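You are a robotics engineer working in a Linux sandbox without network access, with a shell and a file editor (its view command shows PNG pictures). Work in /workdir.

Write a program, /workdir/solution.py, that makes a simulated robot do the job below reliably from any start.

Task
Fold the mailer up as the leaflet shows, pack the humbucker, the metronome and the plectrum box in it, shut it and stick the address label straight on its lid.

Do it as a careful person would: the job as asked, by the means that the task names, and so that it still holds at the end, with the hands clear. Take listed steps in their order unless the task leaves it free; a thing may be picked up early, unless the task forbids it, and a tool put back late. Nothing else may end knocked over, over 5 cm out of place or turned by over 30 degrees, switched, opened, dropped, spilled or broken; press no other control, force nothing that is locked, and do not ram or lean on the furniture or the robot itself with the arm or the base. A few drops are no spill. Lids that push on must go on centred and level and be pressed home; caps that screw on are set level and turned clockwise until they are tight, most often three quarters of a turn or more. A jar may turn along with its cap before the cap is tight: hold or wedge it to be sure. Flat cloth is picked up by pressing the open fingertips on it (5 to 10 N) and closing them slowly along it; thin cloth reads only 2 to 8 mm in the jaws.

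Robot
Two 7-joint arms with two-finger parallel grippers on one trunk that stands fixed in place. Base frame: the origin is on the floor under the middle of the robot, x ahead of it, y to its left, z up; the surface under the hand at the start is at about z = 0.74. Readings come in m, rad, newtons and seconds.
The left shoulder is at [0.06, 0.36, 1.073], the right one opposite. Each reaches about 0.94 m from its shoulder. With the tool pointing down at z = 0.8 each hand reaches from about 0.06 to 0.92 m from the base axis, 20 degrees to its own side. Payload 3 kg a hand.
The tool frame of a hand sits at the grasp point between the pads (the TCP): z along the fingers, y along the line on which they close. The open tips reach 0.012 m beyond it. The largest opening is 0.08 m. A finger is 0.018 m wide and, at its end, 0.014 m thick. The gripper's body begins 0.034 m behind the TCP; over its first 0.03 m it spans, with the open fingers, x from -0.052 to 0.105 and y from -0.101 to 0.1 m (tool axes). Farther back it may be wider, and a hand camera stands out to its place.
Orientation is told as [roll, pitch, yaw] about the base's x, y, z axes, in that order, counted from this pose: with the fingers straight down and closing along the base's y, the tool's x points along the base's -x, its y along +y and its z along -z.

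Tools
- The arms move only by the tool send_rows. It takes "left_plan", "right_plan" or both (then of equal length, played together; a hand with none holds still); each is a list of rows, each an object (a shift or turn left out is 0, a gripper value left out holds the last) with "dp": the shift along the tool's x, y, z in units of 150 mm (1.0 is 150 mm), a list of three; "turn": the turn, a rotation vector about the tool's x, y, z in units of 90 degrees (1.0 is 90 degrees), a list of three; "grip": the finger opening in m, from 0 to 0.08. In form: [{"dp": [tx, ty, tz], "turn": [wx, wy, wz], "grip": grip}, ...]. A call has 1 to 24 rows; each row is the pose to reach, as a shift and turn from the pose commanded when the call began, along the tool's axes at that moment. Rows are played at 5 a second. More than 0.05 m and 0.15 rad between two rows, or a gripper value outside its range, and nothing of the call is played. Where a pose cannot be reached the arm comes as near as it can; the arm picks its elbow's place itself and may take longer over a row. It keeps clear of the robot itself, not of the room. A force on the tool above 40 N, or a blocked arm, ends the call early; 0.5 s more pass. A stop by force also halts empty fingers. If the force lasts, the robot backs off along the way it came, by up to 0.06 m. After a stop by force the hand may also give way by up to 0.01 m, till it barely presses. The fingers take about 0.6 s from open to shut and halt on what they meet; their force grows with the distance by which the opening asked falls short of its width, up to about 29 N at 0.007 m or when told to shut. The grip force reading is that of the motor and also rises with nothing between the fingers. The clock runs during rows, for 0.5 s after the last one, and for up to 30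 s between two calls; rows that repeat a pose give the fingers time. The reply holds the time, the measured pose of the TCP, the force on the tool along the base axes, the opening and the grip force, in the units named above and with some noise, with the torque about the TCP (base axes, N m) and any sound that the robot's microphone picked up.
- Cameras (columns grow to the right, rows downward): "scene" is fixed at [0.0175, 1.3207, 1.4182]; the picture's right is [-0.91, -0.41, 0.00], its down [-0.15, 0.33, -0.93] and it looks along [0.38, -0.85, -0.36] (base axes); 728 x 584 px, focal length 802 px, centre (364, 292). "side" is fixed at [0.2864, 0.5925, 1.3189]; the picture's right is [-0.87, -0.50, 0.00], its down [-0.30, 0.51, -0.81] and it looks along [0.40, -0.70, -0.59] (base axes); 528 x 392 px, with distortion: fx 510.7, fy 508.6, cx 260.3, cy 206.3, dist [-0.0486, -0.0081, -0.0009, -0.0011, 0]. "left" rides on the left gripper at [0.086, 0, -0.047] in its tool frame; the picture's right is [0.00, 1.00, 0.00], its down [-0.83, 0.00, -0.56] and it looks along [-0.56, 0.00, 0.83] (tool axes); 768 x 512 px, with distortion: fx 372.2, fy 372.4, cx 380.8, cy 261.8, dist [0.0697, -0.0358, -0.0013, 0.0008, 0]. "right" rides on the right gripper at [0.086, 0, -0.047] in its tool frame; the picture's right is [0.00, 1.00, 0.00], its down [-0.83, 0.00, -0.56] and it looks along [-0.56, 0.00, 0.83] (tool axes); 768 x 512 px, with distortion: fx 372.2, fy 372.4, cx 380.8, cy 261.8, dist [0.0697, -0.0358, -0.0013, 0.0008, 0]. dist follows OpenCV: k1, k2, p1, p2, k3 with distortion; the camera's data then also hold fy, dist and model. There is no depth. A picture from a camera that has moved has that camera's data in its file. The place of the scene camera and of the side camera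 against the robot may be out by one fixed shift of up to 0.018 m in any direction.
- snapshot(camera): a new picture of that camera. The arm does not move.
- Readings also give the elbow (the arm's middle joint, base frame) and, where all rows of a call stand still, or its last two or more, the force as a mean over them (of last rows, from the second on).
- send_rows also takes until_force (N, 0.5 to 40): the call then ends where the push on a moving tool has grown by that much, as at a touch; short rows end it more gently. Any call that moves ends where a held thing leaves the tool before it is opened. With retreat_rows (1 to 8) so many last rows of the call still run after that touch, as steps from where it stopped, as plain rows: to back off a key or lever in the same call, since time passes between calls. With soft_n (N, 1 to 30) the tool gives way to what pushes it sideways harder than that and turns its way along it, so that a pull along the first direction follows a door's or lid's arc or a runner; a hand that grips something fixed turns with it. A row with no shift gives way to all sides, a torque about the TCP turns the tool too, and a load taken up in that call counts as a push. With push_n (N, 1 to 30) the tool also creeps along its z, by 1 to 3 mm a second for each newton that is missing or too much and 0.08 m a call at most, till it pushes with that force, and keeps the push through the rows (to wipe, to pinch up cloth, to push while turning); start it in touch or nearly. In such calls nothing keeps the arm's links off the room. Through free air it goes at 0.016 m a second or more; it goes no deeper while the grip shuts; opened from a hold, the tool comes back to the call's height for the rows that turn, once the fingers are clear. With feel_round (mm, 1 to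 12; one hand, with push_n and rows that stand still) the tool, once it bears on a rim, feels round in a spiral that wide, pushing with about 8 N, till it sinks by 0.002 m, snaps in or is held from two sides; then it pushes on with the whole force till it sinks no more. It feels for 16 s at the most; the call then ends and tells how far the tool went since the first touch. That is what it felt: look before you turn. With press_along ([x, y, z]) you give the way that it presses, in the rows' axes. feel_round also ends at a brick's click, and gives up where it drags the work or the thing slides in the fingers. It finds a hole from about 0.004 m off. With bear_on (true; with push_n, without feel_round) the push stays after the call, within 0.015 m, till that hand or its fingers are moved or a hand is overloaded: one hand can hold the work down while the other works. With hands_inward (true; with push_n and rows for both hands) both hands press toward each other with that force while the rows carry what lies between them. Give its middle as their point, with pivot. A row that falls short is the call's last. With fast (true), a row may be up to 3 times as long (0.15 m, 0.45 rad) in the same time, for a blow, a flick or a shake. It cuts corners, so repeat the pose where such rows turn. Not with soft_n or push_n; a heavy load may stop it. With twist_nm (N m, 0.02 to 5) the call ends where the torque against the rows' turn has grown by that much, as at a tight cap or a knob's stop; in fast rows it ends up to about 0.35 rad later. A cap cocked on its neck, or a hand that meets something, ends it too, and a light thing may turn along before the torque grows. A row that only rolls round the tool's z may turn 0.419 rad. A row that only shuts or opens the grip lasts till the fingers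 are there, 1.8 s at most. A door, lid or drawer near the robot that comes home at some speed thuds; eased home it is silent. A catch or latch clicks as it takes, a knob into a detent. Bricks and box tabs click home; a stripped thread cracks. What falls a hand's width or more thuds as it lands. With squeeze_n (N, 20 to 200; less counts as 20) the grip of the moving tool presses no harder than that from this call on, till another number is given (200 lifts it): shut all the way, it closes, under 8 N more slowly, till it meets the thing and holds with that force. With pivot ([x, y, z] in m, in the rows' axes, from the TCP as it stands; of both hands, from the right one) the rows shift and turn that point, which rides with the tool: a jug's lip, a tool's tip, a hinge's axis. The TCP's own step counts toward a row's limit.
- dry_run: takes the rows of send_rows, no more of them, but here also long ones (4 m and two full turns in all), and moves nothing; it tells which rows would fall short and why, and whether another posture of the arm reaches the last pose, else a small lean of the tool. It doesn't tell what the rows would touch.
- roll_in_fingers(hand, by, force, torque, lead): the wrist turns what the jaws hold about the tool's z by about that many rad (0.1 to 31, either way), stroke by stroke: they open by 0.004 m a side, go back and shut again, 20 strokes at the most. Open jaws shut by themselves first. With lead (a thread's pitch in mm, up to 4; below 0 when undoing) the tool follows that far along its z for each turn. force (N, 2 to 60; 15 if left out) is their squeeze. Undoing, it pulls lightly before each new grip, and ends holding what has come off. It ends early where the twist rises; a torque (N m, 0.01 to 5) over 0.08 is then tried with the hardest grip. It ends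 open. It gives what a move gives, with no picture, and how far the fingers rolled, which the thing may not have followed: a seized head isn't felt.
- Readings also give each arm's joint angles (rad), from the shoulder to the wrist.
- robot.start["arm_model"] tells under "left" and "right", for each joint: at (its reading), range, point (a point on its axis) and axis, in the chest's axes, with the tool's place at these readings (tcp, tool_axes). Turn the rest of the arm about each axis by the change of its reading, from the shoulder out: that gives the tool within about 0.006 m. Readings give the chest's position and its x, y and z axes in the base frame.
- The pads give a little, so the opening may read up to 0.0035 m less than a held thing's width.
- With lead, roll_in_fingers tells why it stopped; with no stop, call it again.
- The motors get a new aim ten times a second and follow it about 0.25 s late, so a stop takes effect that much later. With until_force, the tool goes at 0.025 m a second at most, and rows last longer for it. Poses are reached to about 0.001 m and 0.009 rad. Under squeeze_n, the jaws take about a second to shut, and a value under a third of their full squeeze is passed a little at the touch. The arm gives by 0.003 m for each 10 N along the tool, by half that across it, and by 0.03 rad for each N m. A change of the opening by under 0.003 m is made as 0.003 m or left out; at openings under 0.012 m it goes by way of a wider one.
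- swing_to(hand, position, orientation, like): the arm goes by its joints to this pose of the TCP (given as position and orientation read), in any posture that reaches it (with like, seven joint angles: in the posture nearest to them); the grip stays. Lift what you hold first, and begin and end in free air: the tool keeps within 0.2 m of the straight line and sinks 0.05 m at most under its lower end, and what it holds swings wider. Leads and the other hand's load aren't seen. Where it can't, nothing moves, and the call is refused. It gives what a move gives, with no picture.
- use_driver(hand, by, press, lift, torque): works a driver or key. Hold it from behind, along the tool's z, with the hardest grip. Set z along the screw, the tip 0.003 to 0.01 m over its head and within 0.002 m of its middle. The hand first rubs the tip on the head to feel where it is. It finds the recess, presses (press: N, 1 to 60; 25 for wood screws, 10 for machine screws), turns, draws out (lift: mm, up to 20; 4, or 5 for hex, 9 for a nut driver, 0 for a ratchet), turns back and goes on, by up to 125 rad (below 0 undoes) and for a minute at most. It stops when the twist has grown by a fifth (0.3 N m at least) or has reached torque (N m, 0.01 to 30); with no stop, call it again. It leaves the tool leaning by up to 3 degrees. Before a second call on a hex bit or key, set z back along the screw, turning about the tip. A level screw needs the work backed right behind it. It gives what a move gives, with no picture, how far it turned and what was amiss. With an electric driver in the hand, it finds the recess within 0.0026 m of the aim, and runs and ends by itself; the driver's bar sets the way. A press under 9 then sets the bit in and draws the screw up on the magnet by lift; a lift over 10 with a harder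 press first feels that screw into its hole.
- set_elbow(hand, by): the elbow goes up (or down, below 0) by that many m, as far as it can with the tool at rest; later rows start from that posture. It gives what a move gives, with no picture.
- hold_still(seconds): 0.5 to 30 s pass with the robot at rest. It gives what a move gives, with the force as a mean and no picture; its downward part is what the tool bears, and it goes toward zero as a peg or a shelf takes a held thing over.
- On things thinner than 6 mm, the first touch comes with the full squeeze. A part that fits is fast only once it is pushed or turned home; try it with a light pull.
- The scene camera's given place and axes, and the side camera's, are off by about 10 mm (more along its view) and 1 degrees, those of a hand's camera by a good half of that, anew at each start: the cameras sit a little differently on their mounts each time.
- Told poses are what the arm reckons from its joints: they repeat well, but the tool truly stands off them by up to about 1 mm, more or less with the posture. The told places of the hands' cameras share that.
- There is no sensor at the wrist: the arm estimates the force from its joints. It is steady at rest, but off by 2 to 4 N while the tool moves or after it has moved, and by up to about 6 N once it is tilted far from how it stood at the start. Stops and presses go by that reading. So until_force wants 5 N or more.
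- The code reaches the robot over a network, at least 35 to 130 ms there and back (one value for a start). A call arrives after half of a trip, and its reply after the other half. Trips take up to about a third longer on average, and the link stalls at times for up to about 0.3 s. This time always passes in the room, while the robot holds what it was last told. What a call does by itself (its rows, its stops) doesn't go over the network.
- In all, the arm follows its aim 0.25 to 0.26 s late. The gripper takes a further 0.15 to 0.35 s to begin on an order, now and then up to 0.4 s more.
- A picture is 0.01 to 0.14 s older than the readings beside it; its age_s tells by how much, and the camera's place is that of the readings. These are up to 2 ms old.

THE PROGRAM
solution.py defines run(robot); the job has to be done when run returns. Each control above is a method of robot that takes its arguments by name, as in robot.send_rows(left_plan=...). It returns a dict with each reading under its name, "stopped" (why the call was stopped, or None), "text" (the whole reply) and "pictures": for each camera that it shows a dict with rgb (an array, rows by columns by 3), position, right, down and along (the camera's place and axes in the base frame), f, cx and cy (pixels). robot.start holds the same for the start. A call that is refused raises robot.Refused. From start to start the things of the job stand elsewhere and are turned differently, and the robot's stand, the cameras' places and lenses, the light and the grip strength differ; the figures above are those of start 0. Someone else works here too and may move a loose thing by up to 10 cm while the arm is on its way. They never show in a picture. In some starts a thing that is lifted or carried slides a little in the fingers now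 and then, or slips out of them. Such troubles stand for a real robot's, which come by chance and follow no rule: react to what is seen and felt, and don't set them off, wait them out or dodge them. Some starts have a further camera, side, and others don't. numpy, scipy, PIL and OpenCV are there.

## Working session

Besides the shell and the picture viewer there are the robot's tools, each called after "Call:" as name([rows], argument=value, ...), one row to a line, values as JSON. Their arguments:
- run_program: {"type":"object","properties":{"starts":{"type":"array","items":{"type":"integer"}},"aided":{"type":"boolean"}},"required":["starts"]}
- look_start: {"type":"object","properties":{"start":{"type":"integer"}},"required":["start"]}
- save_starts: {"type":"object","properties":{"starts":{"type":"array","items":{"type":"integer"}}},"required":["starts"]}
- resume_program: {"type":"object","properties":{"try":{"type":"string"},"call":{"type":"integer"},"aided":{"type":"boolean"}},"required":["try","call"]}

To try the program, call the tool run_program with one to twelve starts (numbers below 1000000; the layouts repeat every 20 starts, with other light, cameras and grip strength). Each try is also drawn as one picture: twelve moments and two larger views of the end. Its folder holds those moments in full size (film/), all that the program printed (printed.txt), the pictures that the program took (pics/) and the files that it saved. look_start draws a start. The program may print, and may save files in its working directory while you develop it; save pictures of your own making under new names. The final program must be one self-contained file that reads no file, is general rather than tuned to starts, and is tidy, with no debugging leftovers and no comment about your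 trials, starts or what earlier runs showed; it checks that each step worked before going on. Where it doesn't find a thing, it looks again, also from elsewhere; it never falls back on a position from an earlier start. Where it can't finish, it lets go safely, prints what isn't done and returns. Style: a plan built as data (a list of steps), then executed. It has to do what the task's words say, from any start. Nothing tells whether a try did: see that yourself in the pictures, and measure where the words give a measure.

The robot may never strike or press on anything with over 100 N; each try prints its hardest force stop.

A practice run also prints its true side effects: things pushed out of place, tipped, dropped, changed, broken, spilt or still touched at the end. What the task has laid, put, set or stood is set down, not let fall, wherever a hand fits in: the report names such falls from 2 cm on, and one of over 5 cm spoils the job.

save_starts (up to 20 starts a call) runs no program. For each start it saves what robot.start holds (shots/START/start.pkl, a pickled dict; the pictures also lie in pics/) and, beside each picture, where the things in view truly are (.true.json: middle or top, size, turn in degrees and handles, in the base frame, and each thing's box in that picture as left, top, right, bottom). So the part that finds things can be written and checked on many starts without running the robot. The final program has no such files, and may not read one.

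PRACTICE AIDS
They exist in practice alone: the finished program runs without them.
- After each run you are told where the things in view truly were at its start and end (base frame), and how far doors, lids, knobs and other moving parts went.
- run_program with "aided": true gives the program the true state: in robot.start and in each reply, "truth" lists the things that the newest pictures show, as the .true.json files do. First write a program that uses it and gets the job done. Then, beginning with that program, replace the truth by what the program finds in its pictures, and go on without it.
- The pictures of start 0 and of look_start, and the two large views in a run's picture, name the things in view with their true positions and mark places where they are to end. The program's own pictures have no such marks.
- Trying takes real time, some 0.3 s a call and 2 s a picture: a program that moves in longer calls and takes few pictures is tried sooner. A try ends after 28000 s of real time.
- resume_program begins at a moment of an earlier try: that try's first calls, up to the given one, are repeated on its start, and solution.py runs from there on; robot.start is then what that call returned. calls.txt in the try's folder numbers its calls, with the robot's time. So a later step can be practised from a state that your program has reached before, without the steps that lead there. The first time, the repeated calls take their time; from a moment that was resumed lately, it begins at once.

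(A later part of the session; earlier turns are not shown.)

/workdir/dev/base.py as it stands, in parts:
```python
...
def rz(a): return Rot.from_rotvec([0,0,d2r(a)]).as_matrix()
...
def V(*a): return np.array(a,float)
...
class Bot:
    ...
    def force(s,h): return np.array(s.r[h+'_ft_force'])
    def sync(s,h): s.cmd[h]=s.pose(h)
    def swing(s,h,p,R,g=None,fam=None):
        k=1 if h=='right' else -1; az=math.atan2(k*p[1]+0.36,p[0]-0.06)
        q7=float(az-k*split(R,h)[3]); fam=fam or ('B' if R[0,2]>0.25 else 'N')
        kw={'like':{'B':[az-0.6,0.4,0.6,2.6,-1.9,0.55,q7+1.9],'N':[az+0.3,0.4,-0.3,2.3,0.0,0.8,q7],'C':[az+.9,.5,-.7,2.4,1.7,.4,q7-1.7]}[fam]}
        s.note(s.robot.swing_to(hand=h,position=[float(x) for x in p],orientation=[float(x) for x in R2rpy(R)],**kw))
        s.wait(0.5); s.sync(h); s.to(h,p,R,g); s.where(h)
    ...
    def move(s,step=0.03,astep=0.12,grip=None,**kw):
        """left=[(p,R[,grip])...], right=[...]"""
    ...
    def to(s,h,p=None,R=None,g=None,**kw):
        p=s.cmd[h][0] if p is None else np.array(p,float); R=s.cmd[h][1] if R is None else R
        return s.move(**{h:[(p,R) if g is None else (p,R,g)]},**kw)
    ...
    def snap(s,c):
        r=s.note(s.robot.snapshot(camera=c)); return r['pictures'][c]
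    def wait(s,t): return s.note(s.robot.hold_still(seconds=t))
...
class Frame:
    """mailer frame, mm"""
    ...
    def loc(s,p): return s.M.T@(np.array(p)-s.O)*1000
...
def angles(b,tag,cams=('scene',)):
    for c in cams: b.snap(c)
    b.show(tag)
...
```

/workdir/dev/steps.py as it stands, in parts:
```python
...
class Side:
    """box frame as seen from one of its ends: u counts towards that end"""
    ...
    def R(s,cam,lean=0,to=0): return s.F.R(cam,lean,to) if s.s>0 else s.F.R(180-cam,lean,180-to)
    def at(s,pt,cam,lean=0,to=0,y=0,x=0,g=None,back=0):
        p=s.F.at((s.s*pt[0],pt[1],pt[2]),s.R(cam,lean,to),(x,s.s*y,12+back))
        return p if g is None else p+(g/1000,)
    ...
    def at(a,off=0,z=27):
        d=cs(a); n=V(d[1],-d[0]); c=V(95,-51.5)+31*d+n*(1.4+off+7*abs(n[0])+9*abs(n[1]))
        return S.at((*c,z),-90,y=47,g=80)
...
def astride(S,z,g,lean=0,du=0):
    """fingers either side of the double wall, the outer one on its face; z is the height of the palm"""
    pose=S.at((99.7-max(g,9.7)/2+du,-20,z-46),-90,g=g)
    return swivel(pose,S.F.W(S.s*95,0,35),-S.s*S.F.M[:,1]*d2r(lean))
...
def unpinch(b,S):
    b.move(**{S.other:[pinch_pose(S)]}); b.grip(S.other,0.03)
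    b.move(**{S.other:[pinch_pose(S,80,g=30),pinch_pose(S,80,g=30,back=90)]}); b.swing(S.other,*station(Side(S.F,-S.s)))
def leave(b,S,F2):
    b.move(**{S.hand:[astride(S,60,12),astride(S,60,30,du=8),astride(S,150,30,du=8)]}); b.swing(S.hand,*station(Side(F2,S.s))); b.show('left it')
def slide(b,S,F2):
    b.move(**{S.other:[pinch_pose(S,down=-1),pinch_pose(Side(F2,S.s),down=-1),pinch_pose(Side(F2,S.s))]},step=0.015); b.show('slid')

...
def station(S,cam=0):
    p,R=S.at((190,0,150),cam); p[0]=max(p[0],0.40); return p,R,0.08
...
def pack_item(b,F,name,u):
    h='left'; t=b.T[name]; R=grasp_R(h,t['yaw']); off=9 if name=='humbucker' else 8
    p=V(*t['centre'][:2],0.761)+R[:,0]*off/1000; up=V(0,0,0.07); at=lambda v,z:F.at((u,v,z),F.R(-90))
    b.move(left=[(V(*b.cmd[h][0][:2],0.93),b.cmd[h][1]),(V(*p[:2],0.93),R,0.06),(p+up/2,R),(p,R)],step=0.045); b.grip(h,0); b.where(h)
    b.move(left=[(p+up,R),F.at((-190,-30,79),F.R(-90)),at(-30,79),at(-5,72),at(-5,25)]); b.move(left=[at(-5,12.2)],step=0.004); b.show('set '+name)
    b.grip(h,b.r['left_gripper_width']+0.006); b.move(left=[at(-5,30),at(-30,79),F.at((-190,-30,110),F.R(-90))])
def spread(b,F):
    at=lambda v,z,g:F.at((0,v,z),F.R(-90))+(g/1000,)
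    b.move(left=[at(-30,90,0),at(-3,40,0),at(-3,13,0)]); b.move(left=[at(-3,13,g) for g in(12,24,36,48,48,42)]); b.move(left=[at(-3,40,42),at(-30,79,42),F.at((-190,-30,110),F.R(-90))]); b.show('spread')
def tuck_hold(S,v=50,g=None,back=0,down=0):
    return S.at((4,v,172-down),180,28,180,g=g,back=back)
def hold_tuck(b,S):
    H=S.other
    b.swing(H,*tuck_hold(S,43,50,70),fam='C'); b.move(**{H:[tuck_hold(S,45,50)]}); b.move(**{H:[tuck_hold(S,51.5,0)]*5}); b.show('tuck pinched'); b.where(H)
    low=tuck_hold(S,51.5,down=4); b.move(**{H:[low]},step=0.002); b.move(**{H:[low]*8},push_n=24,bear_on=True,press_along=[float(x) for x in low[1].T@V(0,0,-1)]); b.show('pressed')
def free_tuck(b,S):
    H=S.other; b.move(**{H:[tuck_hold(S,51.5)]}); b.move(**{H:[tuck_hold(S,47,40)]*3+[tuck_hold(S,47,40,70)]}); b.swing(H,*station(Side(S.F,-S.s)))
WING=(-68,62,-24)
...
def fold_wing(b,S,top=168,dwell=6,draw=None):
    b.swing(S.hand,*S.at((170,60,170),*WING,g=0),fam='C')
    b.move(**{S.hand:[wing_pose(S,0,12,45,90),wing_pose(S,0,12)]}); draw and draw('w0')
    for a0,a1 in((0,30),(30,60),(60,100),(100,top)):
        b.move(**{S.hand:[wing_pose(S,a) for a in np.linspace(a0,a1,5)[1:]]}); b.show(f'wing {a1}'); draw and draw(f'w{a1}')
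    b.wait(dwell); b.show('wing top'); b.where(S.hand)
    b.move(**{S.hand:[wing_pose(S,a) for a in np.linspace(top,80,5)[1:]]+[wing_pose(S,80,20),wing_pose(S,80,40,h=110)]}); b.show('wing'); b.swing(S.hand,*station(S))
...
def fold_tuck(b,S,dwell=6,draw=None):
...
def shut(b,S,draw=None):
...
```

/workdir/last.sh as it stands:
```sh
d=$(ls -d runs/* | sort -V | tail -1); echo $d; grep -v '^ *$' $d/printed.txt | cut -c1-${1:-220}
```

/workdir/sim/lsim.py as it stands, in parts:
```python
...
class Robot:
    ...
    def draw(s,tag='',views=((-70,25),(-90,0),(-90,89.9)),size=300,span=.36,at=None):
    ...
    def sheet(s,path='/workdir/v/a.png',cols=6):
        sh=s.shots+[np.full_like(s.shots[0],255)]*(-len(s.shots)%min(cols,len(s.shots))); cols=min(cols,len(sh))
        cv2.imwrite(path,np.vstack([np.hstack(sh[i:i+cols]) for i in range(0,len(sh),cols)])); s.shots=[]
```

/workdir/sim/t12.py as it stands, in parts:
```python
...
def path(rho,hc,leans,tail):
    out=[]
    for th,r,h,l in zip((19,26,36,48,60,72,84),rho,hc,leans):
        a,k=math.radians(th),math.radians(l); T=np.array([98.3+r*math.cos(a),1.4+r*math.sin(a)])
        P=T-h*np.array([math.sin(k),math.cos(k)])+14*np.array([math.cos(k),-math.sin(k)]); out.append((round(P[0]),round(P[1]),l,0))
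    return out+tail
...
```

```bash
cd /workdir; cat > sim/t14.py <<'EOF'
import sys,time; sys.path.insert(0,'/workdir/sim'); import lsim
exec(open('/workdir/dev/base.py').read()); exec(open('/workdir/dev/steps.py').read())
rest={'front wall':90,'back wall':89,'lid':6}
for n in('left','right'): rest.update({n+x:89.7 for x in(' front ear',' back ear',' outer wall',' wall top',' inner wall')})
Y=0.08
r=lsim.Robot((0.535,Y,-90),edge=0.45,rest=rest,feeder=(0.66,-0.33,-109),items={'humbucker':(.75,.249,180),'metronome':(.75,.169,0),'plectrum box':(.737,.342,141)}); F=Frame(V(.535,Y,.74),rz(-90)); b=Bot(r); t0=time.time()
def show(tag):
    T=b.T; a=lambda n:round(T['mailer '+n]['now']); m=T['mailer']
    print(tag,'BW',a('back wall'),'L',a('lid'),F.loc(m['centre']).round(1),m['yaw'],m['tilt'],[(F.loc(T[n]['centre']).round(1),round(T[n]['yaw'])) for n in lsim.ITEMS],b.force('left'))
b.show=show; b.where=lambda h:None
try:
    b.to('right',[.45,-.25,1.0])
    pack_item(b,F,'metronome',-41); pack_item(b,F,'plectrum box',41); spread(b,F); pack_item(b,F,'humbucker',0); show('end'); r.draw('end')
except SystemExit: r.draw('abort')
print(time.time()-t0); r.sheet(cols=6)
EOF
python sim/t14.py 2>&1 | cut -c1-260
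```

```text
   !! t=9.3 {('left lid wing', 'left:cam'): np.float64(1.7), ('left:body', 'lid'): np.float64(4.1)}
   !! t=10.3 {('left:body', 'lid'): np.float64(1.5)}
set metronome BW 91 L 6 [105.8 -58.3   1.5] -18.0 0 [(array([-169. ,  215. ,   10.5]), 180), (array([-41.,   3.,  14.]), 0), (array([-262.,  202.,    9.]), 141)] [ 0.   0.  -0.4]
   !! t=11.0 {('left:body', 'lid'): np.float64(0.5)}
   !! t=13.1 {('left:body', 'lid'): np.float64(0.9)}
   !! t=21.2 {('left:body', 'lid'): np.float64(1.4)}
   !! t=22.2 {('left:body', 'lid'): np.float64(1.8)}
set plectrum box BW 91 L 6 [187.5 -59.6   1.5] -17.6 0 [(array([-169. ,  215. ,   10.5]), 180), (array([-41.1,   3. ,   9. ]), 0), (array([41. ,  3. , 13.9]), -180)] [ 0.   0.  -0.2]
   !! t=22.9 {('left:body', 'lid'): np.float64(0.2)}
   !! t=25.4 {('left:body', 'lid'): np.float64(0.2)}
spread BW 89 L 6 [188.  -59.9   1.5] -17.6 0 [(array([-169. ,  215. ,   10.5]), 180), (array([-59.1,   3. ,   9. ]), 0), (array([57.9,  3.1,  9. ]), -180)] [0. 0. 0.]
set humbucker BW 89 L 6 [188.  -59.9   1.5] -17.6 0 [(array([-0. ,  4. , 14.8]), -180), (array([-59.1,   3. ,   9. ]), 0), (array([57.9,  3.1,  9. ]), -180)] [-0.  -0.  -1.5]
end BW 89 L 6 [188.  -59.9   1.5] -17.6 0 [(array([ 0. ,  3.9, 10.6]), 180), (array([-59.1,   3. ,   9. ]), 0), (array([57.9,  3.1,  9. ]), -180)] [0. 0. 0.]
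5.308518886566162
```

```bash
cd /workdir; python - <<'EOF'
s=open('dev/steps.py').read()
old="b.move(left=[(p+up,R),F.at((-190,-30,79),F.R(-90)),at(-30,79),at(-5,72),at(-5,25)])"
new="b.move(left=[(p+up,R),F.at((-260,F.loc(p)[1],79),F.R(-90)),F.at((-260,-30,79),F.R(-90)),at(-30,79),at(-5,72),at(-5,25)],step=0.04)"
assert old in s; s=s.replace(old,new)
s=s.replace("at(-30,79),F.at((-190,-30,110),F.R(-90))])","at(-30,79),F.at((-260,-30,150),F.R(-90))])").replace("at(-30,79,42),F.at((-190,-30,110),F.R(-90))])","at(-30,79,42),F.at((-260,-30,150),F.R(-90))])")
s=s.replace("b.move(left=[(V(*b.cmd[h][0][:2],0.93),b.cmd[h][1]),(V(*p[:2],0.93),R,0.06)","b.move(left=[(V(*b.cmd[h][0][:2],0.97),b.cmd[h][1]),(V(*p[:2],0.97),R,0.06)")
open('dev/steps.py','w').write(s)
EOF
python sim/t14.py 2>&1 | cut -c1-260
cat > dev/e28.py <<'EOF'
def run_(robot):
    b=Bot(robot); F=Frame(V(.536,0.131,.74),rz(-90)); S=Side(F,1); b.lenient=1; F2=Frame(V(.535,0.08,.74),rz(-90))
    b.move(right=[astride(S,55,11),astride(S,52,11)],step=0.003); angles(b,'palm')
    b.move(right=[astride(S,51,11)]*3,step=0.003); b.wait(2); angles(b,'palm')
    leave(b,S,F2); angles(b,'left'); slide(b,S,F2); S=Side(F2,1); unpinch(b,S); angles(b,'free'); F=F2
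    b.to('right',[.45,-.25,1.0])
    def items():
        b.snap('scene'); print([(n,F.loc(b.T[n]['centre']).round(1),b.T[n]['yaw'],b.T[n].get('tilt')) for n in('metronome','plectrum box','humbucker') if n in b.fresh])
    b.to('left',[.62,.3,1.0]); b.snap('left'); items()
    pack_item(b,F,'metronome',-41); pack_item(b,F,'plectrum box',41); spread(b,F); pack_item(b,F,'humbucker',0)
    b.to('left',[.47,.08,1.0]); b.snap('left'); items(); b.show('packed')
EOF
cat dev/base.py dev/steps.py dev/e28.py > solution.py
```

```text
   !! t=9.7 {('left:box', 'tuck flap'): np.float64(0.2)}
   !! t=10.7 {('left:box', 'tuck flap'): np.float64(0.1), ('left:box', 'lid'): np.float64(0.1)}
set metronome BW 88 L 6 [0.  0.  1.5] -90.0 0 [(array([-169. ,  215. ,   10.5]), 180), (array([-41.,   3.,  14.]), 0), (array([-262.,  202.,    9.]), 141)] [-0.1 -0.  -0.3]
   !! t=11.4 {('left:box', 'lid'): np.float64(0.1)}
   !! t=13.9 {('left:box', 'lid'): np.float64(0.1), ('left:box', 'tuck flap'): np.float64(0.4)}
   !! t=22.6 {('left:box', 'tuck flap'): np.float64(0.1)}
   !! t=23.0 {('left:box', 'tuck flap'): np.float64(0.1)}
   !! t=24.1 {('left:box', 'tuck flap'): np.float64(0.1), ('left:box', 'lid'): np.float64(0.1)}
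set plectrum box BW 87 L 6 [-0.5  0.   1.4] -90.0 0 [(array([-169. ,  215. ,   10.5]), 180), (array([-41.4,   3. ,  11.8]), 0), (array([41. ,  3. , 13.8]), -180)] [-0.1  0.  -0.1]
   !! t=24.8 {('left:box', 'lid'): np.float64(0.0)}
   !! t=27.8 {('left:box', 'lid'): np.float64(0.1)}
   !! t=30.5 {('left:box', 'tuck flap'): np.float64(0.4)}
   !! t=31.9 {('left:box', 'lid'): np.float64(0.1)}
   !! t=34.6 {('left:box', 'lid'): np.float64(0.2), ('left:box', 'tuck flap'): np.float64(0.4)}
spread BW 89 L 6 [-0.5  0.   1.4] -90.0 0 [(array([-169. ,  215. ,   10.5]), 180), (array([-59.6,   3. ,  11.8]), -1), (array([58.6,  3. , 11.8]), -180)] [0. 0. 0.]
   !! t=43.7 {('left:box', 'tuck flap'): np.float64(0.1), ('left:box', 'lid'): np.float64(0.1)}
set humbucker BW 87 L 6 [-0.5  0.   1.4] -90.0 0 [(array([-0. ,  4. , 14.9]), -180), (array([-59.6,   3. ,  11.8]), -1), (array([58.6,  3. , 11.8]), -180)] [-0.1 -0.  -1.4]
   !! t=44.4 {('left:box', 'lid'): np.float64(0.0)}
end BW 89 L 6 [-0.5  0.   1.4] -90.0 0 [(array([ 0. ,  3.9, 13.3]), -180), (array([-59.6,   3. ,  11.8]), -1), (array([58.6,  3. , 11.8]), -180)] [0. 0. 0.]
6.872050523757935
```

Call:
resume_program(try="043_start1", call=234, aided=true)

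```text
start 1: the program ran to its end; ended at 437 s after 47 calls; force stops 0; side effects: none; picture: runs/044_start1/film.png
truly, at the start (base frame, m): mailer middle [0.521, -0.018, 0.741], turned -91.0 degrees; humbucker middle [0.586, 0.333, 0.75], turned 125.0 degrees; mailer inside top [0.525, -0.018, 0.743], turned -91.0 degrees; metronome middle [0.635, 0.217, 0.749], turned 26.0 degrees; plectrum box middle [0.737, 0.342, 0.749], turned 141.0 degrees; address label middle [0.647, -0.33, 0.816], turned -109.0 degrees; power lead middle [0.575, 0.472, 0.742]; power plug middle [0.687, 0.451, 0.745], turned 90.0 degrees; power plug middle [0.687, 0.493, 0.745], turned 90.0 degrees; patch lead middle [0.573, 0.558, 0.743]; patch plug middle [0.694, 0.537, 0.746], turned 90.0 degrees; mailer right back ear middle [0.594, -0.137, 0.741], turned to 0.0 degrees (shut 90.0, open 0.0); mailer right wall top middle [0.517, -0.172, 0.741], turned to 0.0 degrees (shut 90.0, open 0.0); mailer right inner wall middle [0.516, -0.201, 0.741], turned to 0.0 degrees (shut 90.0, open 0.0); mailer right lid wing middle [0.673, -0.128, 0.741], turned to 0.0 degrees (shut 90.0, open 0.0); patch plug middle [0.694, 0.579, 0.746], turned 90.0 degrees
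truly, at the end (base frame, m): mailer middle [0.536, 0.079, 0.741], turned -90.0 degrees; humbucker middle [0.54, 0.08, 0.753], turned -180.0 degrees; mailer inside top [0.54, 0.079, 0.743], turned -90.0 degrees; metronome middle [0.543, 0.142, 0.752], turned -2.0 degrees; plectrum box middle [0.539, 0.021, 0.752], turned -180.0 degrees; address label middle [0.647, -0.33, 0.816], turned -109.0 degrees; mailer tuck flap middle [0.59, 0.079, 0.917], turned to -1.0 degrees (shut 90.0, open 0.0); mailer lid middle [0.588, 0.079, 0.844], turned to -0.3 degrees (shut 90.0, open 0.0); mailer right lid wing middle [0.586, -0.027, 0.845], turned to 7.2 degrees (shut 90.0, open 0.0); mailer left lid wing middle [0.589, 0.185, 0.845], turned to -1.2 degrees (shut 90.0, open 0.0); mailer front wall middle [0.484, 0.079, 0.768], turned to 89.9 degrees (shut 90.0, open 0.0); mailer right wall top middle [0.535, -0.016, 0.795], turned to 87.1 degrees (shut 90.0, open 0.0); mailer left wall top middle [0.536, 0.174, 0.795], turned to 90.2 degrees (shut 90.0, open 0.0); mailer right inner wall middle [0.535, -0.013, 0.769], turned to 92.1 degrees (shut 90.0, open 0.0); mailer left inner wall middle [0.536, 0.17, 0.769], turned to 89.0 degrees (shut 90.0, open 0.0); mailer back wall middle [0.587, 0.079, 0.768], turned to 89.4 degrees (shut 90.0, open 0.0)
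truly, parts that move: mailer right back ear turns from 90 (shut) to 0 (open) degrees: 0 at the start, 0 to 89.4 on the way, 89.4 at the end; mailer right wall top turns from 90 (shut) to 0 (open) degrees: 0 at the start, 0 to 99 on the way, 87.1 at the end; mailer right inner wall turns from 90 (shut) to 0 (open) degrees: 0 at the start, 0 to 99.2 on the way, 92.1 at the end; mailer right lid wing turns from 90 (shut) to 0 (open) degrees: 0 at the start, 0 to 7.2 on the way, 7.2 at the end; mailer right front ear turns from 90 (shut) to 0 (open) degrees: 89.8 at the start, 89.4 to 90 on the way, 89.4 at the end; mailer right outer wall turns from 90 (shut) to 0 (open) degrees: 90.3 at the start, 88.7 to 90.5 on the way, 89.5 at the end; mailer left inner wall turns from 90 (shut) to 0 (open) degrees: 89 at the start, 89 to 89 on the way, 89 at the end; mailer left wall top turns from 90 (shut) to 0 (open) degrees: 90.3 at the start, 90.2 to 90.3 on the way, 90.2 at the end
```

```bash
cd /workdir; ./last.sh 260; tail -2 runs/044_start1/calls.txt; ls runs/044_start1/pics
```

```text
runs/044_start1
[351.8] palm: BW=89 FW=90 LIW=89 LOW=90 LWT=90 RFE=90 RIW=95 RLW=7 ROW=90 RWT=84 | [0.537, 0.131, 0.742] -90.0 t0 | FL [-1.3, 3.8, 1.0] FR [-0.6, -7.3, 9.5]
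[355.6] palm: BW=89 FW=90 LIW=89 LOW=90 LWT=90 RFE=90 RIW=92 RLW=7 ROW=90 RWT=87 | [0.537, 0.131, 0.742] -90.0 t0 | FL [-1.2, 3.9, 1.2] FR [-2.1, -8.5, 11.0]
    right [0.5352, -0.1097, 0.902] [-0.1  0.  89.9] cmd err [0.2 0.3 0. ] w 0.0798 q [0.698, 0.225, -0.211, 2.265, 0.075, 0.654, -1.136]
[362.6] left it: BW=89 FW=90 LIW=89 LOW=90 LWT=90 RFE=89 RIW=92 RLW=7 RWT=87 | [0.536, 0.13, 0.742] -90.0 t0 | FL [-1.0, -0.2, 1.2] FR [-0.4, -1.0, 0.3]
[362.6] left: BW=89 FW=90 LIW=89 LOW=90 LWT=90 RFE=89 RIW=92 RLW=7 RWT=87 | [0.536, 0.13, 0.742] -90.0 t0 | FL [-1.0, -0.2, 1.2] FR [-0.4, -1.0, 0.3]
[364.4] slid: BW=89 FW=90 LIW=89 LOW=90 LWT=90 RIW=92 RLW=7 ROW=90 RWT=87 | [0.536, 0.077, 0.742] -90.0 t0 | FL [-1.0, 0.0, 0.7] FR [-0.5, -1.1, 0.4]
    left [0.5354, 0.2702, 0.9023] [  0.3   0.3 -90.1] cmd err [0.4 0.2 0.3] w 0.08 q [0.724, 0.105, -0.529, 2.454, 0.086, 0.595, -1.445]
[372.5] free: LIW=89 LOW=90 LWT=90 RBE=89 RFE=89 RIW=92 RLW=7 ROW=90 RWT=87 | [0.536, 0.078, 0.741] -90.0 t0 | FL [-0.4, 0.2, -1.4] FR [0.7, -0.4, -0.2]
[('metronome', array([-89., 215.,   9.]), 0.0, 0), ('plectrum box', array([-262.,  202.,    9.]), 141.0, 0), ('humbucker', array([-169.,  215.,   10.]), -180.0, 0)]
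    left [0.7423, 0.1707, 0.7609] [0.2 0.1 0.1] cmd err [ 0.3  1.7 -0.1] w 0.0393 q [0.663, 1.011, -0.49, 1.456, 0.571, 0.824, -0.024]
[388.6] set metronome: BW=89 FW=90 LIW=89 LOW=90 LWT=90 RFE=89 RIW=92 ROW=90 | [0.536, 0.078, 0.741] -90.0 t0 | FL [-2.7, 0.5, 0.7] FR [-0.2, -1.2, 0.8]
    left [0.7309, 0.348, 0.7612] [  0.    0.3 -38.9] cmd err [0.1 1.  0.2] w 0.0367 q [0.518, 0.946, -0.569, 1.641, 0.677, 0.766, -1.045]
[405.0] set plectrum box: BW=89 FW=90 LIW=89 RBE=89 RFE=89 RIW=92 RLW=7 ROW=90 RWT=87 | [0.536, 0.079, 0.741] -90.0 t0 | FL [1.1, 1.4, 2.3] FR [-0.1, 0.1, 1.4]
[418.9] spread: LIW=89 LOW=90 LWT=90 | [0.536, 0.079, 0.741] -90.0 t0 | FL [1.3, 0.2, 0.8] FR [-0.4, 0.0, 1.0]
    left [0.7409, 0.2502, 0.7609] [ 0.4 -0.2  0.2] cmd err [-0.1  1.2 -0.1] w 0.0378 q [0.709, 1.037, -0.665, 1.543, 0.778, 0.843, -0.248]
[430.4] set humbucker: BW=89 FW=90 LIW=89 LOW=90 LWT=90 RFE=89 RIW=92 ROW=90 RWT=87 | [0.536, 0.079, 0.741] -90.0 t0 | FL [0.8, 0.4, -1.9] FR [0.2, -1.1, -0.4]
[('metronome', array([-62.,   8.,  12.]), -2.0, 0), ('plectrum box', array([59.,  4., 12.]), -180.0, 0), ('humbucker', array([ 0.,  5., 13.]), -180.0, 0)]
[437.3] packed: FW=90 LIW=89 LWT=90 RFE=89 RIW=92 RLW=7 RWT=87 | [0.536, 0.079, 0.741] -90.0 t0 | FL [1.2, 1.1, -1.4] FR [-0.2, -1.7, -0.4]
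280 437.4 s snapshot
281 437.4 s snapshot
278_scene.json
278_scene.png
280_scene.json
280_scene.png
283_scene.json
283_scene.png
288_scene.json
288_scene.png
296_scene.json
296_scene.png
299_left.json
299_left.png
300_scene.json
300_scene.png
326_left.json
326_left.png
327_scene.json
327_scene.png
```

View /workdir/runs/044_start1/film.png

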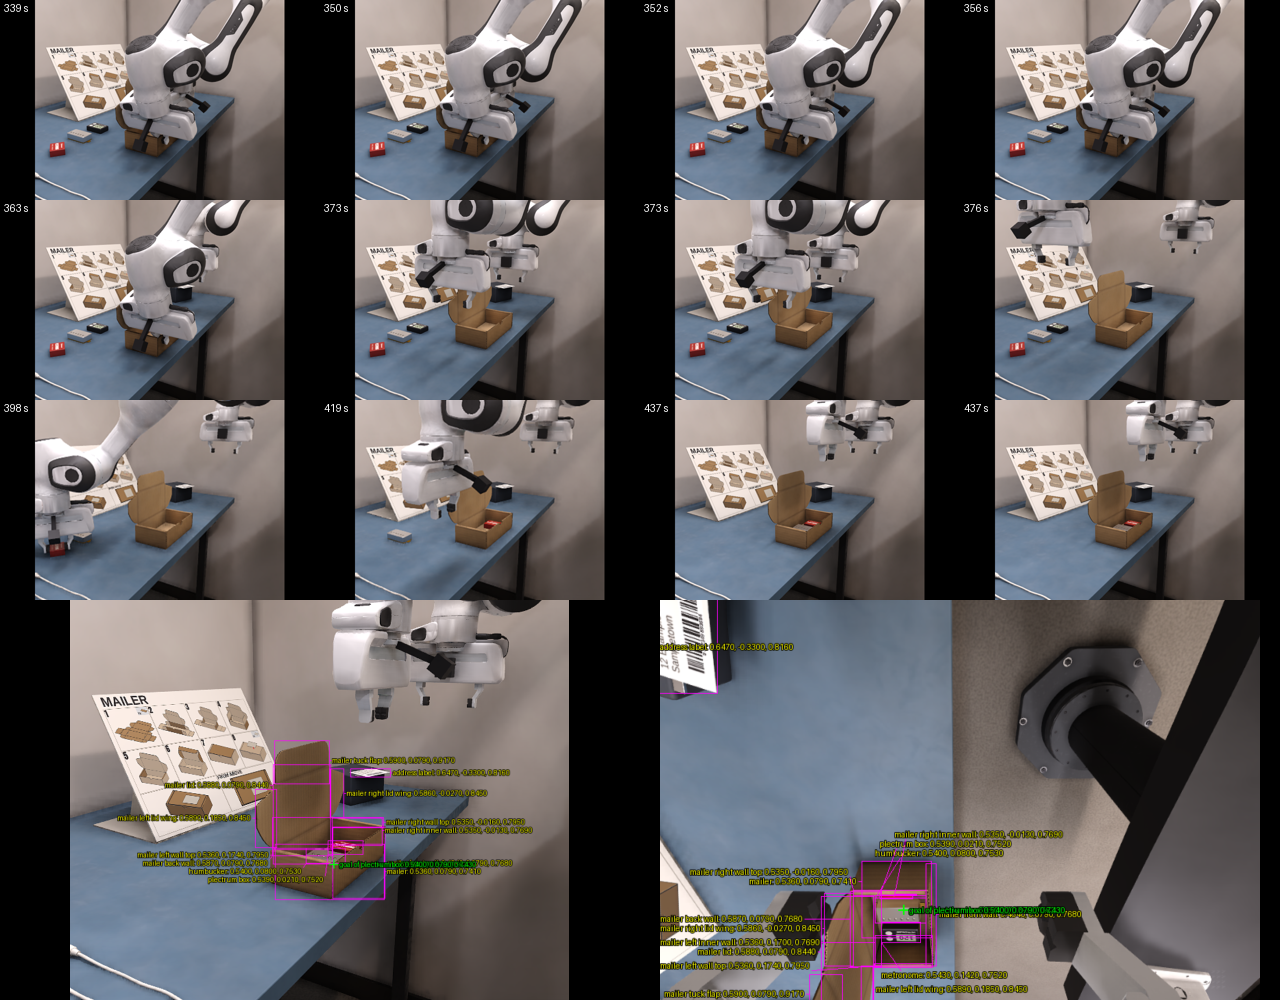

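```bash
cd /workdir; cat > dev/e29.py <<'EOF'
def run_(robot):
    b=Bot(robot); F=Frame(V(.536,0.079,.74),rz(-90)); b.lenient=1
    b.to('left',[.45,.3,1.0])
    for k in(-1,1):
        S=Side(F,k); b.swing(S.hand,*station(S)); hold_tuck(b,S)
        fold_wing(b,S); free_tuck(b,S); angles(b,'wing done')
    b.to('right',[.45,-.25,1.0]); angles(b,'wings')
EOF
cat dev/base.py dev/steps.py dev/e29.py > solution.py
```

```text
(no output)
```

Call:
resume_program(try="044_start1", call=281, aided=true)

```text
start 1: the program ran to its end; ended at 483 s after 27 calls; force stops 1, the hardest at 40 N; side effects: po mailer flap is still touched; picture: runs/045_start1/film.png
truly, at the start (base frame, m): mailer middle [0.521, -0.018, 0.741], turned -91.0 degrees; humbucker middle [0.586, 0.333, 0.75], turned 125.0 degrees; mailer inside top [0.525, -0.018, 0.743], turned -91.0 degrees; metronome middle [0.635, 0.217, 0.749], turned 26.0 degrees; plectrum box middle [0.737, 0.342, 0.749], turned 141.0 degrees; address label middle [0.647, -0.33, 0.816], turned -109.0 degrees; power lead middle [0.575, 0.472, 0.742]; power plug middle [0.687, 0.451, 0.745], turned 90.0 degrees; power plug middle [0.687, 0.493, 0.745], turned 90.0 degrees; patch lead middle [0.573, 0.558, 0.743]; patch plug middle [0.694, 0.537, 0.746], turned 90.0 degrees; mailer right back ear middle [0.594, -0.137, 0.741], turned to 0.0 degrees (shut 90.0, open 0.0); mailer right wall top middle [0.517, -0.172, 0.741], turned to 0.0 degrees (shut 90.0, open 0.0); mailer right inner wall middle [0.516, -0.201, 0.741], turned to 0.0 degrees (shut 90.0, open 0.0); mailer right lid wing middle [0.673, -0.128, 0.741], turned to 0.0 degrees (shut 90.0, open 0.0); patch plug middle [0.694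, 0.579, 0.746], turned 90.0 degrees
truly, at the end (base frame, m): mailer middle [0.536, 0.079, 0.741], turned -90.0 degrees; humbucker middle [0.54, 0.08, 0.753], turned -180.0 degrees; mailer inside top [0.54, 0.079, 0.743], turned -90.0 degrees; metronome middle [0.543, 0.143, 0.752], turned -2.0 degrees; plectrum box middle [0.539, 0.021, 0.752], turned -179.0 degrees; address label middle [0.647, -0.33, 0.816], turned -109.0 degrees; mailer tuck flap middle [0.585, 0.079, 0.917], turned to -1.0 degrees (shut 90.0, open 0.0); mailer lid middle [0.586, 0.079, 0.844], turned to 1.3 degrees (shut 90.0, open 0.0); mailer left lid wing middle [0.567, 0.164, 0.845], turned to 96.8 degrees (shut 90.0, open 0.0); mailer right lid wing middle [0.584, -0.027, 0.845], turned to 7.2 degrees (shut 90.0, open 0.0); mailer left wall top middle [0.536, 0.174, 0.795], turned to 90.1 degrees (shut 90.0, open 0.0); mailer back wall middle [0.587, 0.079, 0.768], turned to 89.9 degrees (shut 90.0, open 0.0); mailer right wall top middle [0.536, -0.016, 0.795], turned to 87.1 degrees (shut 90.0, open 0.0); mailer left outer wall middle [0.536, 0.178, 0.768], turned to 89.5 degrees (shut 90.0, open 0.0); mailer left inner wall middle [0.536, 0.171, 0.769], turned to 89.1 degrees (shut 90.0, open 0.0); mailer left back ear middle [0.565, 0.174, 0.767], turned to 89.4 degrees (shut 90.0, open 0.0)
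truly, parts that move: mailer right back ear turns from 90 (shut) to 0 (open) degrees: 0 at the start, 0 to 89.4 on the way, 89.4 at the end; mailer right wall top turns from 90 (shut) to 0 (open) degrees: 0 at the start, 0 to 87.1 on the way, 87.1 at the end; mailer right inner wall turns from 90 (shut) to 0 (open) degrees: 0 at the start, 0 to 98.2 on the way, 92.1 at the end; mailer right lid wing turns from 90 (shut) to 0 (open) degrees: 0 at the start, 0 to 7.2 on the way, 7.2 at the end; mailer right front ear turns from 90 (shut) to 0 (open) degrees: 89.5 at the start, 89.4 to 90 on the way, 89.4 at the end; mailer right outer wall turns from 90 (shut) to 0 (open) degrees: 89.9 at the start, 89.5 to 90.5 on the way, 89.5 at the end; mailer left wall top turns from 90 (shut) to 0 (open) degrees: 90.2 at the start, 90.1 to 90.2 on the way, 90.1 at the end; mailer left outer wall turns from 90 (shut) to 0 (open) degrees: 89.5 at the start, 89.5 to 89.5 on the way, 89.5 at the end
```

```bash
cd /workdir; ./last.sh 260; tail -2 runs/045_start1/calls.txt
```

```text
runs/045_start1
    left [0.5357, 0.2687, 0.9018] [  0.    0.3 -90.2] cmd err [-0.3 -0.3 -0.2] w 0.0798 q [0.726, 0.11, -0.529, 2.449, 0.089, 0.6, -1.447]
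    right [0.5791, 0.0443, 0.985] [  0.1 -27.9  89.9] cmd err [ 0.1 -0.2  0.6] w 0.0498 q [1.23, 0.412, -0.698, 1.918, 0.951, 0.841, -1.599]
[452.6] tuck pinched: BW=90 FW=90 LOW=90 LWT=90 RBE=89 RIW=92 RLW=7 RWT=87 | [0.536, 0.079, 0.741] -90.0 t0 | FL [-1.6, 2.5, 1.7] FR [-0.4, -0.5, -0.1]
    right [0.5878, 0.077, 0.9229] [ -0.1 -28.   89.9] cmd err [ 0.3 -0.4  0.3] w 0.0027 q [1.18, 0.583, -0.616, 1.826, 1.089, 0.799, -1.662]
[455.6] pressed: BW=90 FW=90 LOW=90 LWT=90 RBE=89 RIW=92 RLW=7 RWT=87 TF=2 | [0.536, 0.079, 0.741] -90.0 t0 | FL [-1.6, 2.7, 1.7] FR [-1.2, -2.8, 23.3]
    left [0.5913, 0.2582, 0.9154] [-52.7 -39.5  -1.9] cmd err [-0.4 -0.5 -0.2] w 0.0 q [0.485, 0.274, -0.536, 2.361, 1.688, 1.082, -1.738]
[463.5] wing 30: BW=90 FW=90 LLW=29 LOW=90 LWT=90 RBE=89 RIW=92 RLW=7 RWT=87 | [0.536, 0.079, 0.741] -90.0 t0 | FL [3.5, -0.3, 3.0] FR [-2.6, -2.1, 23.5]
[464.9] wing 60: BW=90 FW=90 LLW=59 LOW=90 LWT=90 RBE=89 RIW=92 RLW=7 RWT=87 | [0.536, 0.079, 0.741] -90.0 t0 | FL [2.6, 2.7, 1.7] FR [-1.7, -1.4, 23.3]
[466.2] wing 100: BW=90 FW=90 LLW=100 LOW=90 LWT=90 RBE=89 RIW=92 RLW=7 RWT=87 TF=2 | [0.536, 0.079, 0.742] -90.0 t0 | FL [0.3, 4.4, 0.7] FR [-1.8, -1.4, 23.4]
[467.5] wing 168: BW=90 FW=90 LLW=165 LOW=90 LWT=90 RBE=89 RIW=92 RLW=7 RWT=87 TF=2 | [0.536, 0.079, 0.742] -90.0 t0 | FL [-1.7, 5.1, 0.2] FR [-0.5, -1.5, 23.9]
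[474.1] wing top: BW=90 FW=90 LLW=164 LOW=90 LWT=90 RBE=89 RIW=92 RLW=7 RWT=87 TF=2 | [0.536, 0.079, 0.742] -90.0 t0 | FL [-2.1, 3.9, -1.0] FR [-0.4, -1.8, 22.8]
    left [0.5628, 0.1466, 0.8565] [-52.7 -39.5  -1.9] cmd err [-0.1  0.3 -0.4] w 0.0 q [0.621, 0.384, -0.396, 2.374, 2.012, 0.986, -1.878]
[476.0] wing: BW=90 FW=90 LLW=97 LOW=90 LWT=90 RBE=89 RIW=92 RLW=7 RWT=87 TF=2 | [0.536, 0.079, 0.741] -90.0 t0 | FL [0.2, 1.7, -0.3] FR [-0.8, -2.4, 22.7]
    left [0.5359, 0.2691, 0.9022] [  0.   -0.1 -90.2] cmd err [-0.1  0.1  0.2] w 0.0798 q [0.803, 0.117, -0.606, 2.445, 0.122, 0.602, -1.475]
   >> ['stopped in row 3 (right hand): the force on the tool passed its limit at 40 N (the readings are from after the stop); the commanded pose is now the measured one']
    left [0.5362, 0.2691, 0.9019] [  0.   -0.1 -90.2] cmd err [ 0.2  0.1 -0.1] w 0.0798 q [0.803, 0.117, -0.606, 2.445, 0.122, 0.602, -1.475]
    right [0.5825, 0.0767, 0.9169] [  0.4 -27.6  89.8] cmd err [ -0.5  32.2 -67.5] w 0.0233 q [1.175, 0.579, -0.6, 1.838, 1.082, 0.789, -1.658]
[483.0] abort: BW=90 FW=90 LLW=97 LOW=90 LWT=90 RIW=92 RLW=7 ROW=90 RWT=87 | [0.536, 0.079, 0.741] -90.0 t0 | FL [0.6, 1.0, 0.7] FR [0.0, -0.9, 1.0]
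307 483.0 s send_rows
308 483.0 s snapshot
```

```bash
cd /workdir; python - <<'EOF'
s=open('dev/steps.py').read()
old="H=S.other; b.move(**{H:[tuck_hold(S,51.5)]}); b.move(**{H:[tuck_hold(S,47,40)]*3+[tuck_hold(S,47,40,70)]})"
new="H=S.other; b.move(**{H:[tuck_hold(S,51.5,30,14)]*3}); b.sync(H); b.move(**{H:[tuck_hold(S,49,40,70)]})"
assert old in s; s=s.replace(old,new)
open('dev/steps.py','w').write(s)
EOF
cat > dev/e30.py <<'EOF'
def run_(robot):
    b=Bot(robot); F=Frame(V(.536,0.079,.74),rz(-90)); b.lenient=1
    S=Side(F,-1); b.move(right=[tuck_hold(S,49,40,70)]); b.swing('right',*station(Side(F,1)))
    S=Side(F,1); hold_tuck(b,S)
    fold_wing(b,S,top=150); free_tuck(b,S); angles(b,'wing done')
    b.to('right',[.45,-.25,1.0]); angles(b,'wings')
    S=Side(F,-1); fold_tuck(b,S); angles(b,'tuck'); shut(b,S); angles(b,'shut')
EOF
cat dev/base.py dev/steps.py dev/e30.py > solution.py
```

```text
(no output)
```

Call:
resume_program(try="045_start1", call=308, aided=true)

```text
start 1: the program ran to its end; ended at 598 s after 65 calls; force stops 1, the hardest at 40 N; side effects: none; picture: runs/046_start1/film.png
truly, at the start (base frame, m): mailer middle [0.521, -0.018, 0.741], turned -91.0 degrees; humbucker middle [0.586, 0.333, 0.75], turned 125.0 degrees; mailer inside top [0.525, -0.018, 0.743], turned -91.0 degrees; metronome middle [0.635, 0.217, 0.749], turned 26.0 degrees; plectrum box middle [0.737, 0.342, 0.749], turned 141.0 degrees; address label middle [0.647, -0.33, 0.816], turned -109.0 degrees; power lead middle [0.575, 0.472, 0.742]; power plug middle [0.687, 0.451, 0.745], turned 90.0 degrees; power plug middle [0.687, 0.493, 0.745], turned 90.0 degrees; patch lead middle [0.573, 0.558, 0.743]; patch plug middle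 [0.694, 0.537, 0.746], turned 90.0 degrees; mailer right back ear middle [0.594, -0.137, 0.741], turned to 0.0 degrees (shut 90.0, open 0.0); mailer right wall top middle [0.517, -0.172, 0.741], turned to 0.0 degrees (shut 90.0, open 0.0); mailer right inner wall middle [0.516, -0.201, 0.741], turned to 0.0 degrees (shut 90.0, open 0.0); mailer right lid wing middle [0.673, -0.128, 0.741], turned to 0.0 degrees (shut 90.0, open 0.0); patch plug middle [0.694, 0.579, 0.746], turned 90.0 degrees
truly, at the end (base frame, m): mailer middle [0.515, 0.03, 0.741], turned -87.0 degrees; humbucker middle [0.516, 0.034, 0.753], turned -178.0 degrees; mailer inside top [0.519, 0.03, 0.743], turned -87.0 degrees; metronome middle [0.509, 0.083, 0.752], turned 20.0 degrees; plectrum box middle [0.518, -0.03, 0.752], turned -172.0 degrees; address label middle [0.647, -0.33, 0.816], turned -109.0 degrees; mailer tuck flap middle [0.477, 0.028, 0.834], turned to 103.3 degrees (shut 90.0, open 0.0); mailer left lid wing middle [0.51, 0.115, 0.81], turned to 95.9 degrees (shut 90.0, open 0.0); mailer lid middle [0.526, 0.03, 0.825], turned to 51.4 degrees (shut 90.0, open 0.0); mailer left wall top middle [0.511, 0.125, 0.795], turned to 89.9 degrees (shut 90.0, open 0.0); mailer left inner wall middle [0.511, 0.121, 0.769], turned to 89.4 degrees (shut 90.0, open 0.0); mailer left outer wall middle [0.511, 0.128, 0.768], turned to 89.5 degrees (shut 90.0, open 0.0); mailer front wall middle [0.464, 0.027, 0.768], turned to 89.8 degrees (shut 90.0, open 0.0); mailer back wall middle [0.566, 0.032, 0.768], turned to 91.3 degrees (shut 90.0, open 0.0); mailer right lid wing middle [0.518, -0.058, 0.81], turned to 87.6 degrees (shut 90.0, open 0.0); mailer right wall top middle [0.52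, -0.065, 0.795], turned to 87.1 degrees (shut 90.0, open 0.0)
truly, parts that move: mailer right back ear turns from 90 (shut) to 0 (open) degrees: 0 at the start, 0 to 89.4 on the way, 89.4 at the end; mailer right wall top turns from 90 (shut) to 0 (open) degrees: 0 at the start, 0 to 87.1 on the way, 87.1 at the end; mailer right inner wall turns from 90 (shut) to 0 (open) degrees: 0 at the start, 0 to 92.1 on the way, 92.1 at the end; mailer right lid wing turns from 90 (shut) to 0 (open) degrees: 0 at the start, 0 to 144 on the way, 87.6 at the end; mailer tuck flap turns from 90 (shut) to 0 (open) degrees: -1 at the start, -1 to 172 on the way, 103.3 at the end; mailer lid turns from 90 (shut) to 0 (open) degrees: -0.3 at the start, -1.7 to 87.1 on the way, 51.4 at the end; mailer left lid wing turns from 90 (shut) to 0 (open) degrees: -1.2 at the start, -1.2 to 164.7 on the way, 95.9 at the end; mailer front wall turns from 90 (shut) to 0 (open) degrees: 89.9 at the start, 89.8 to 89.9 on the way, 89.8 at the end
```

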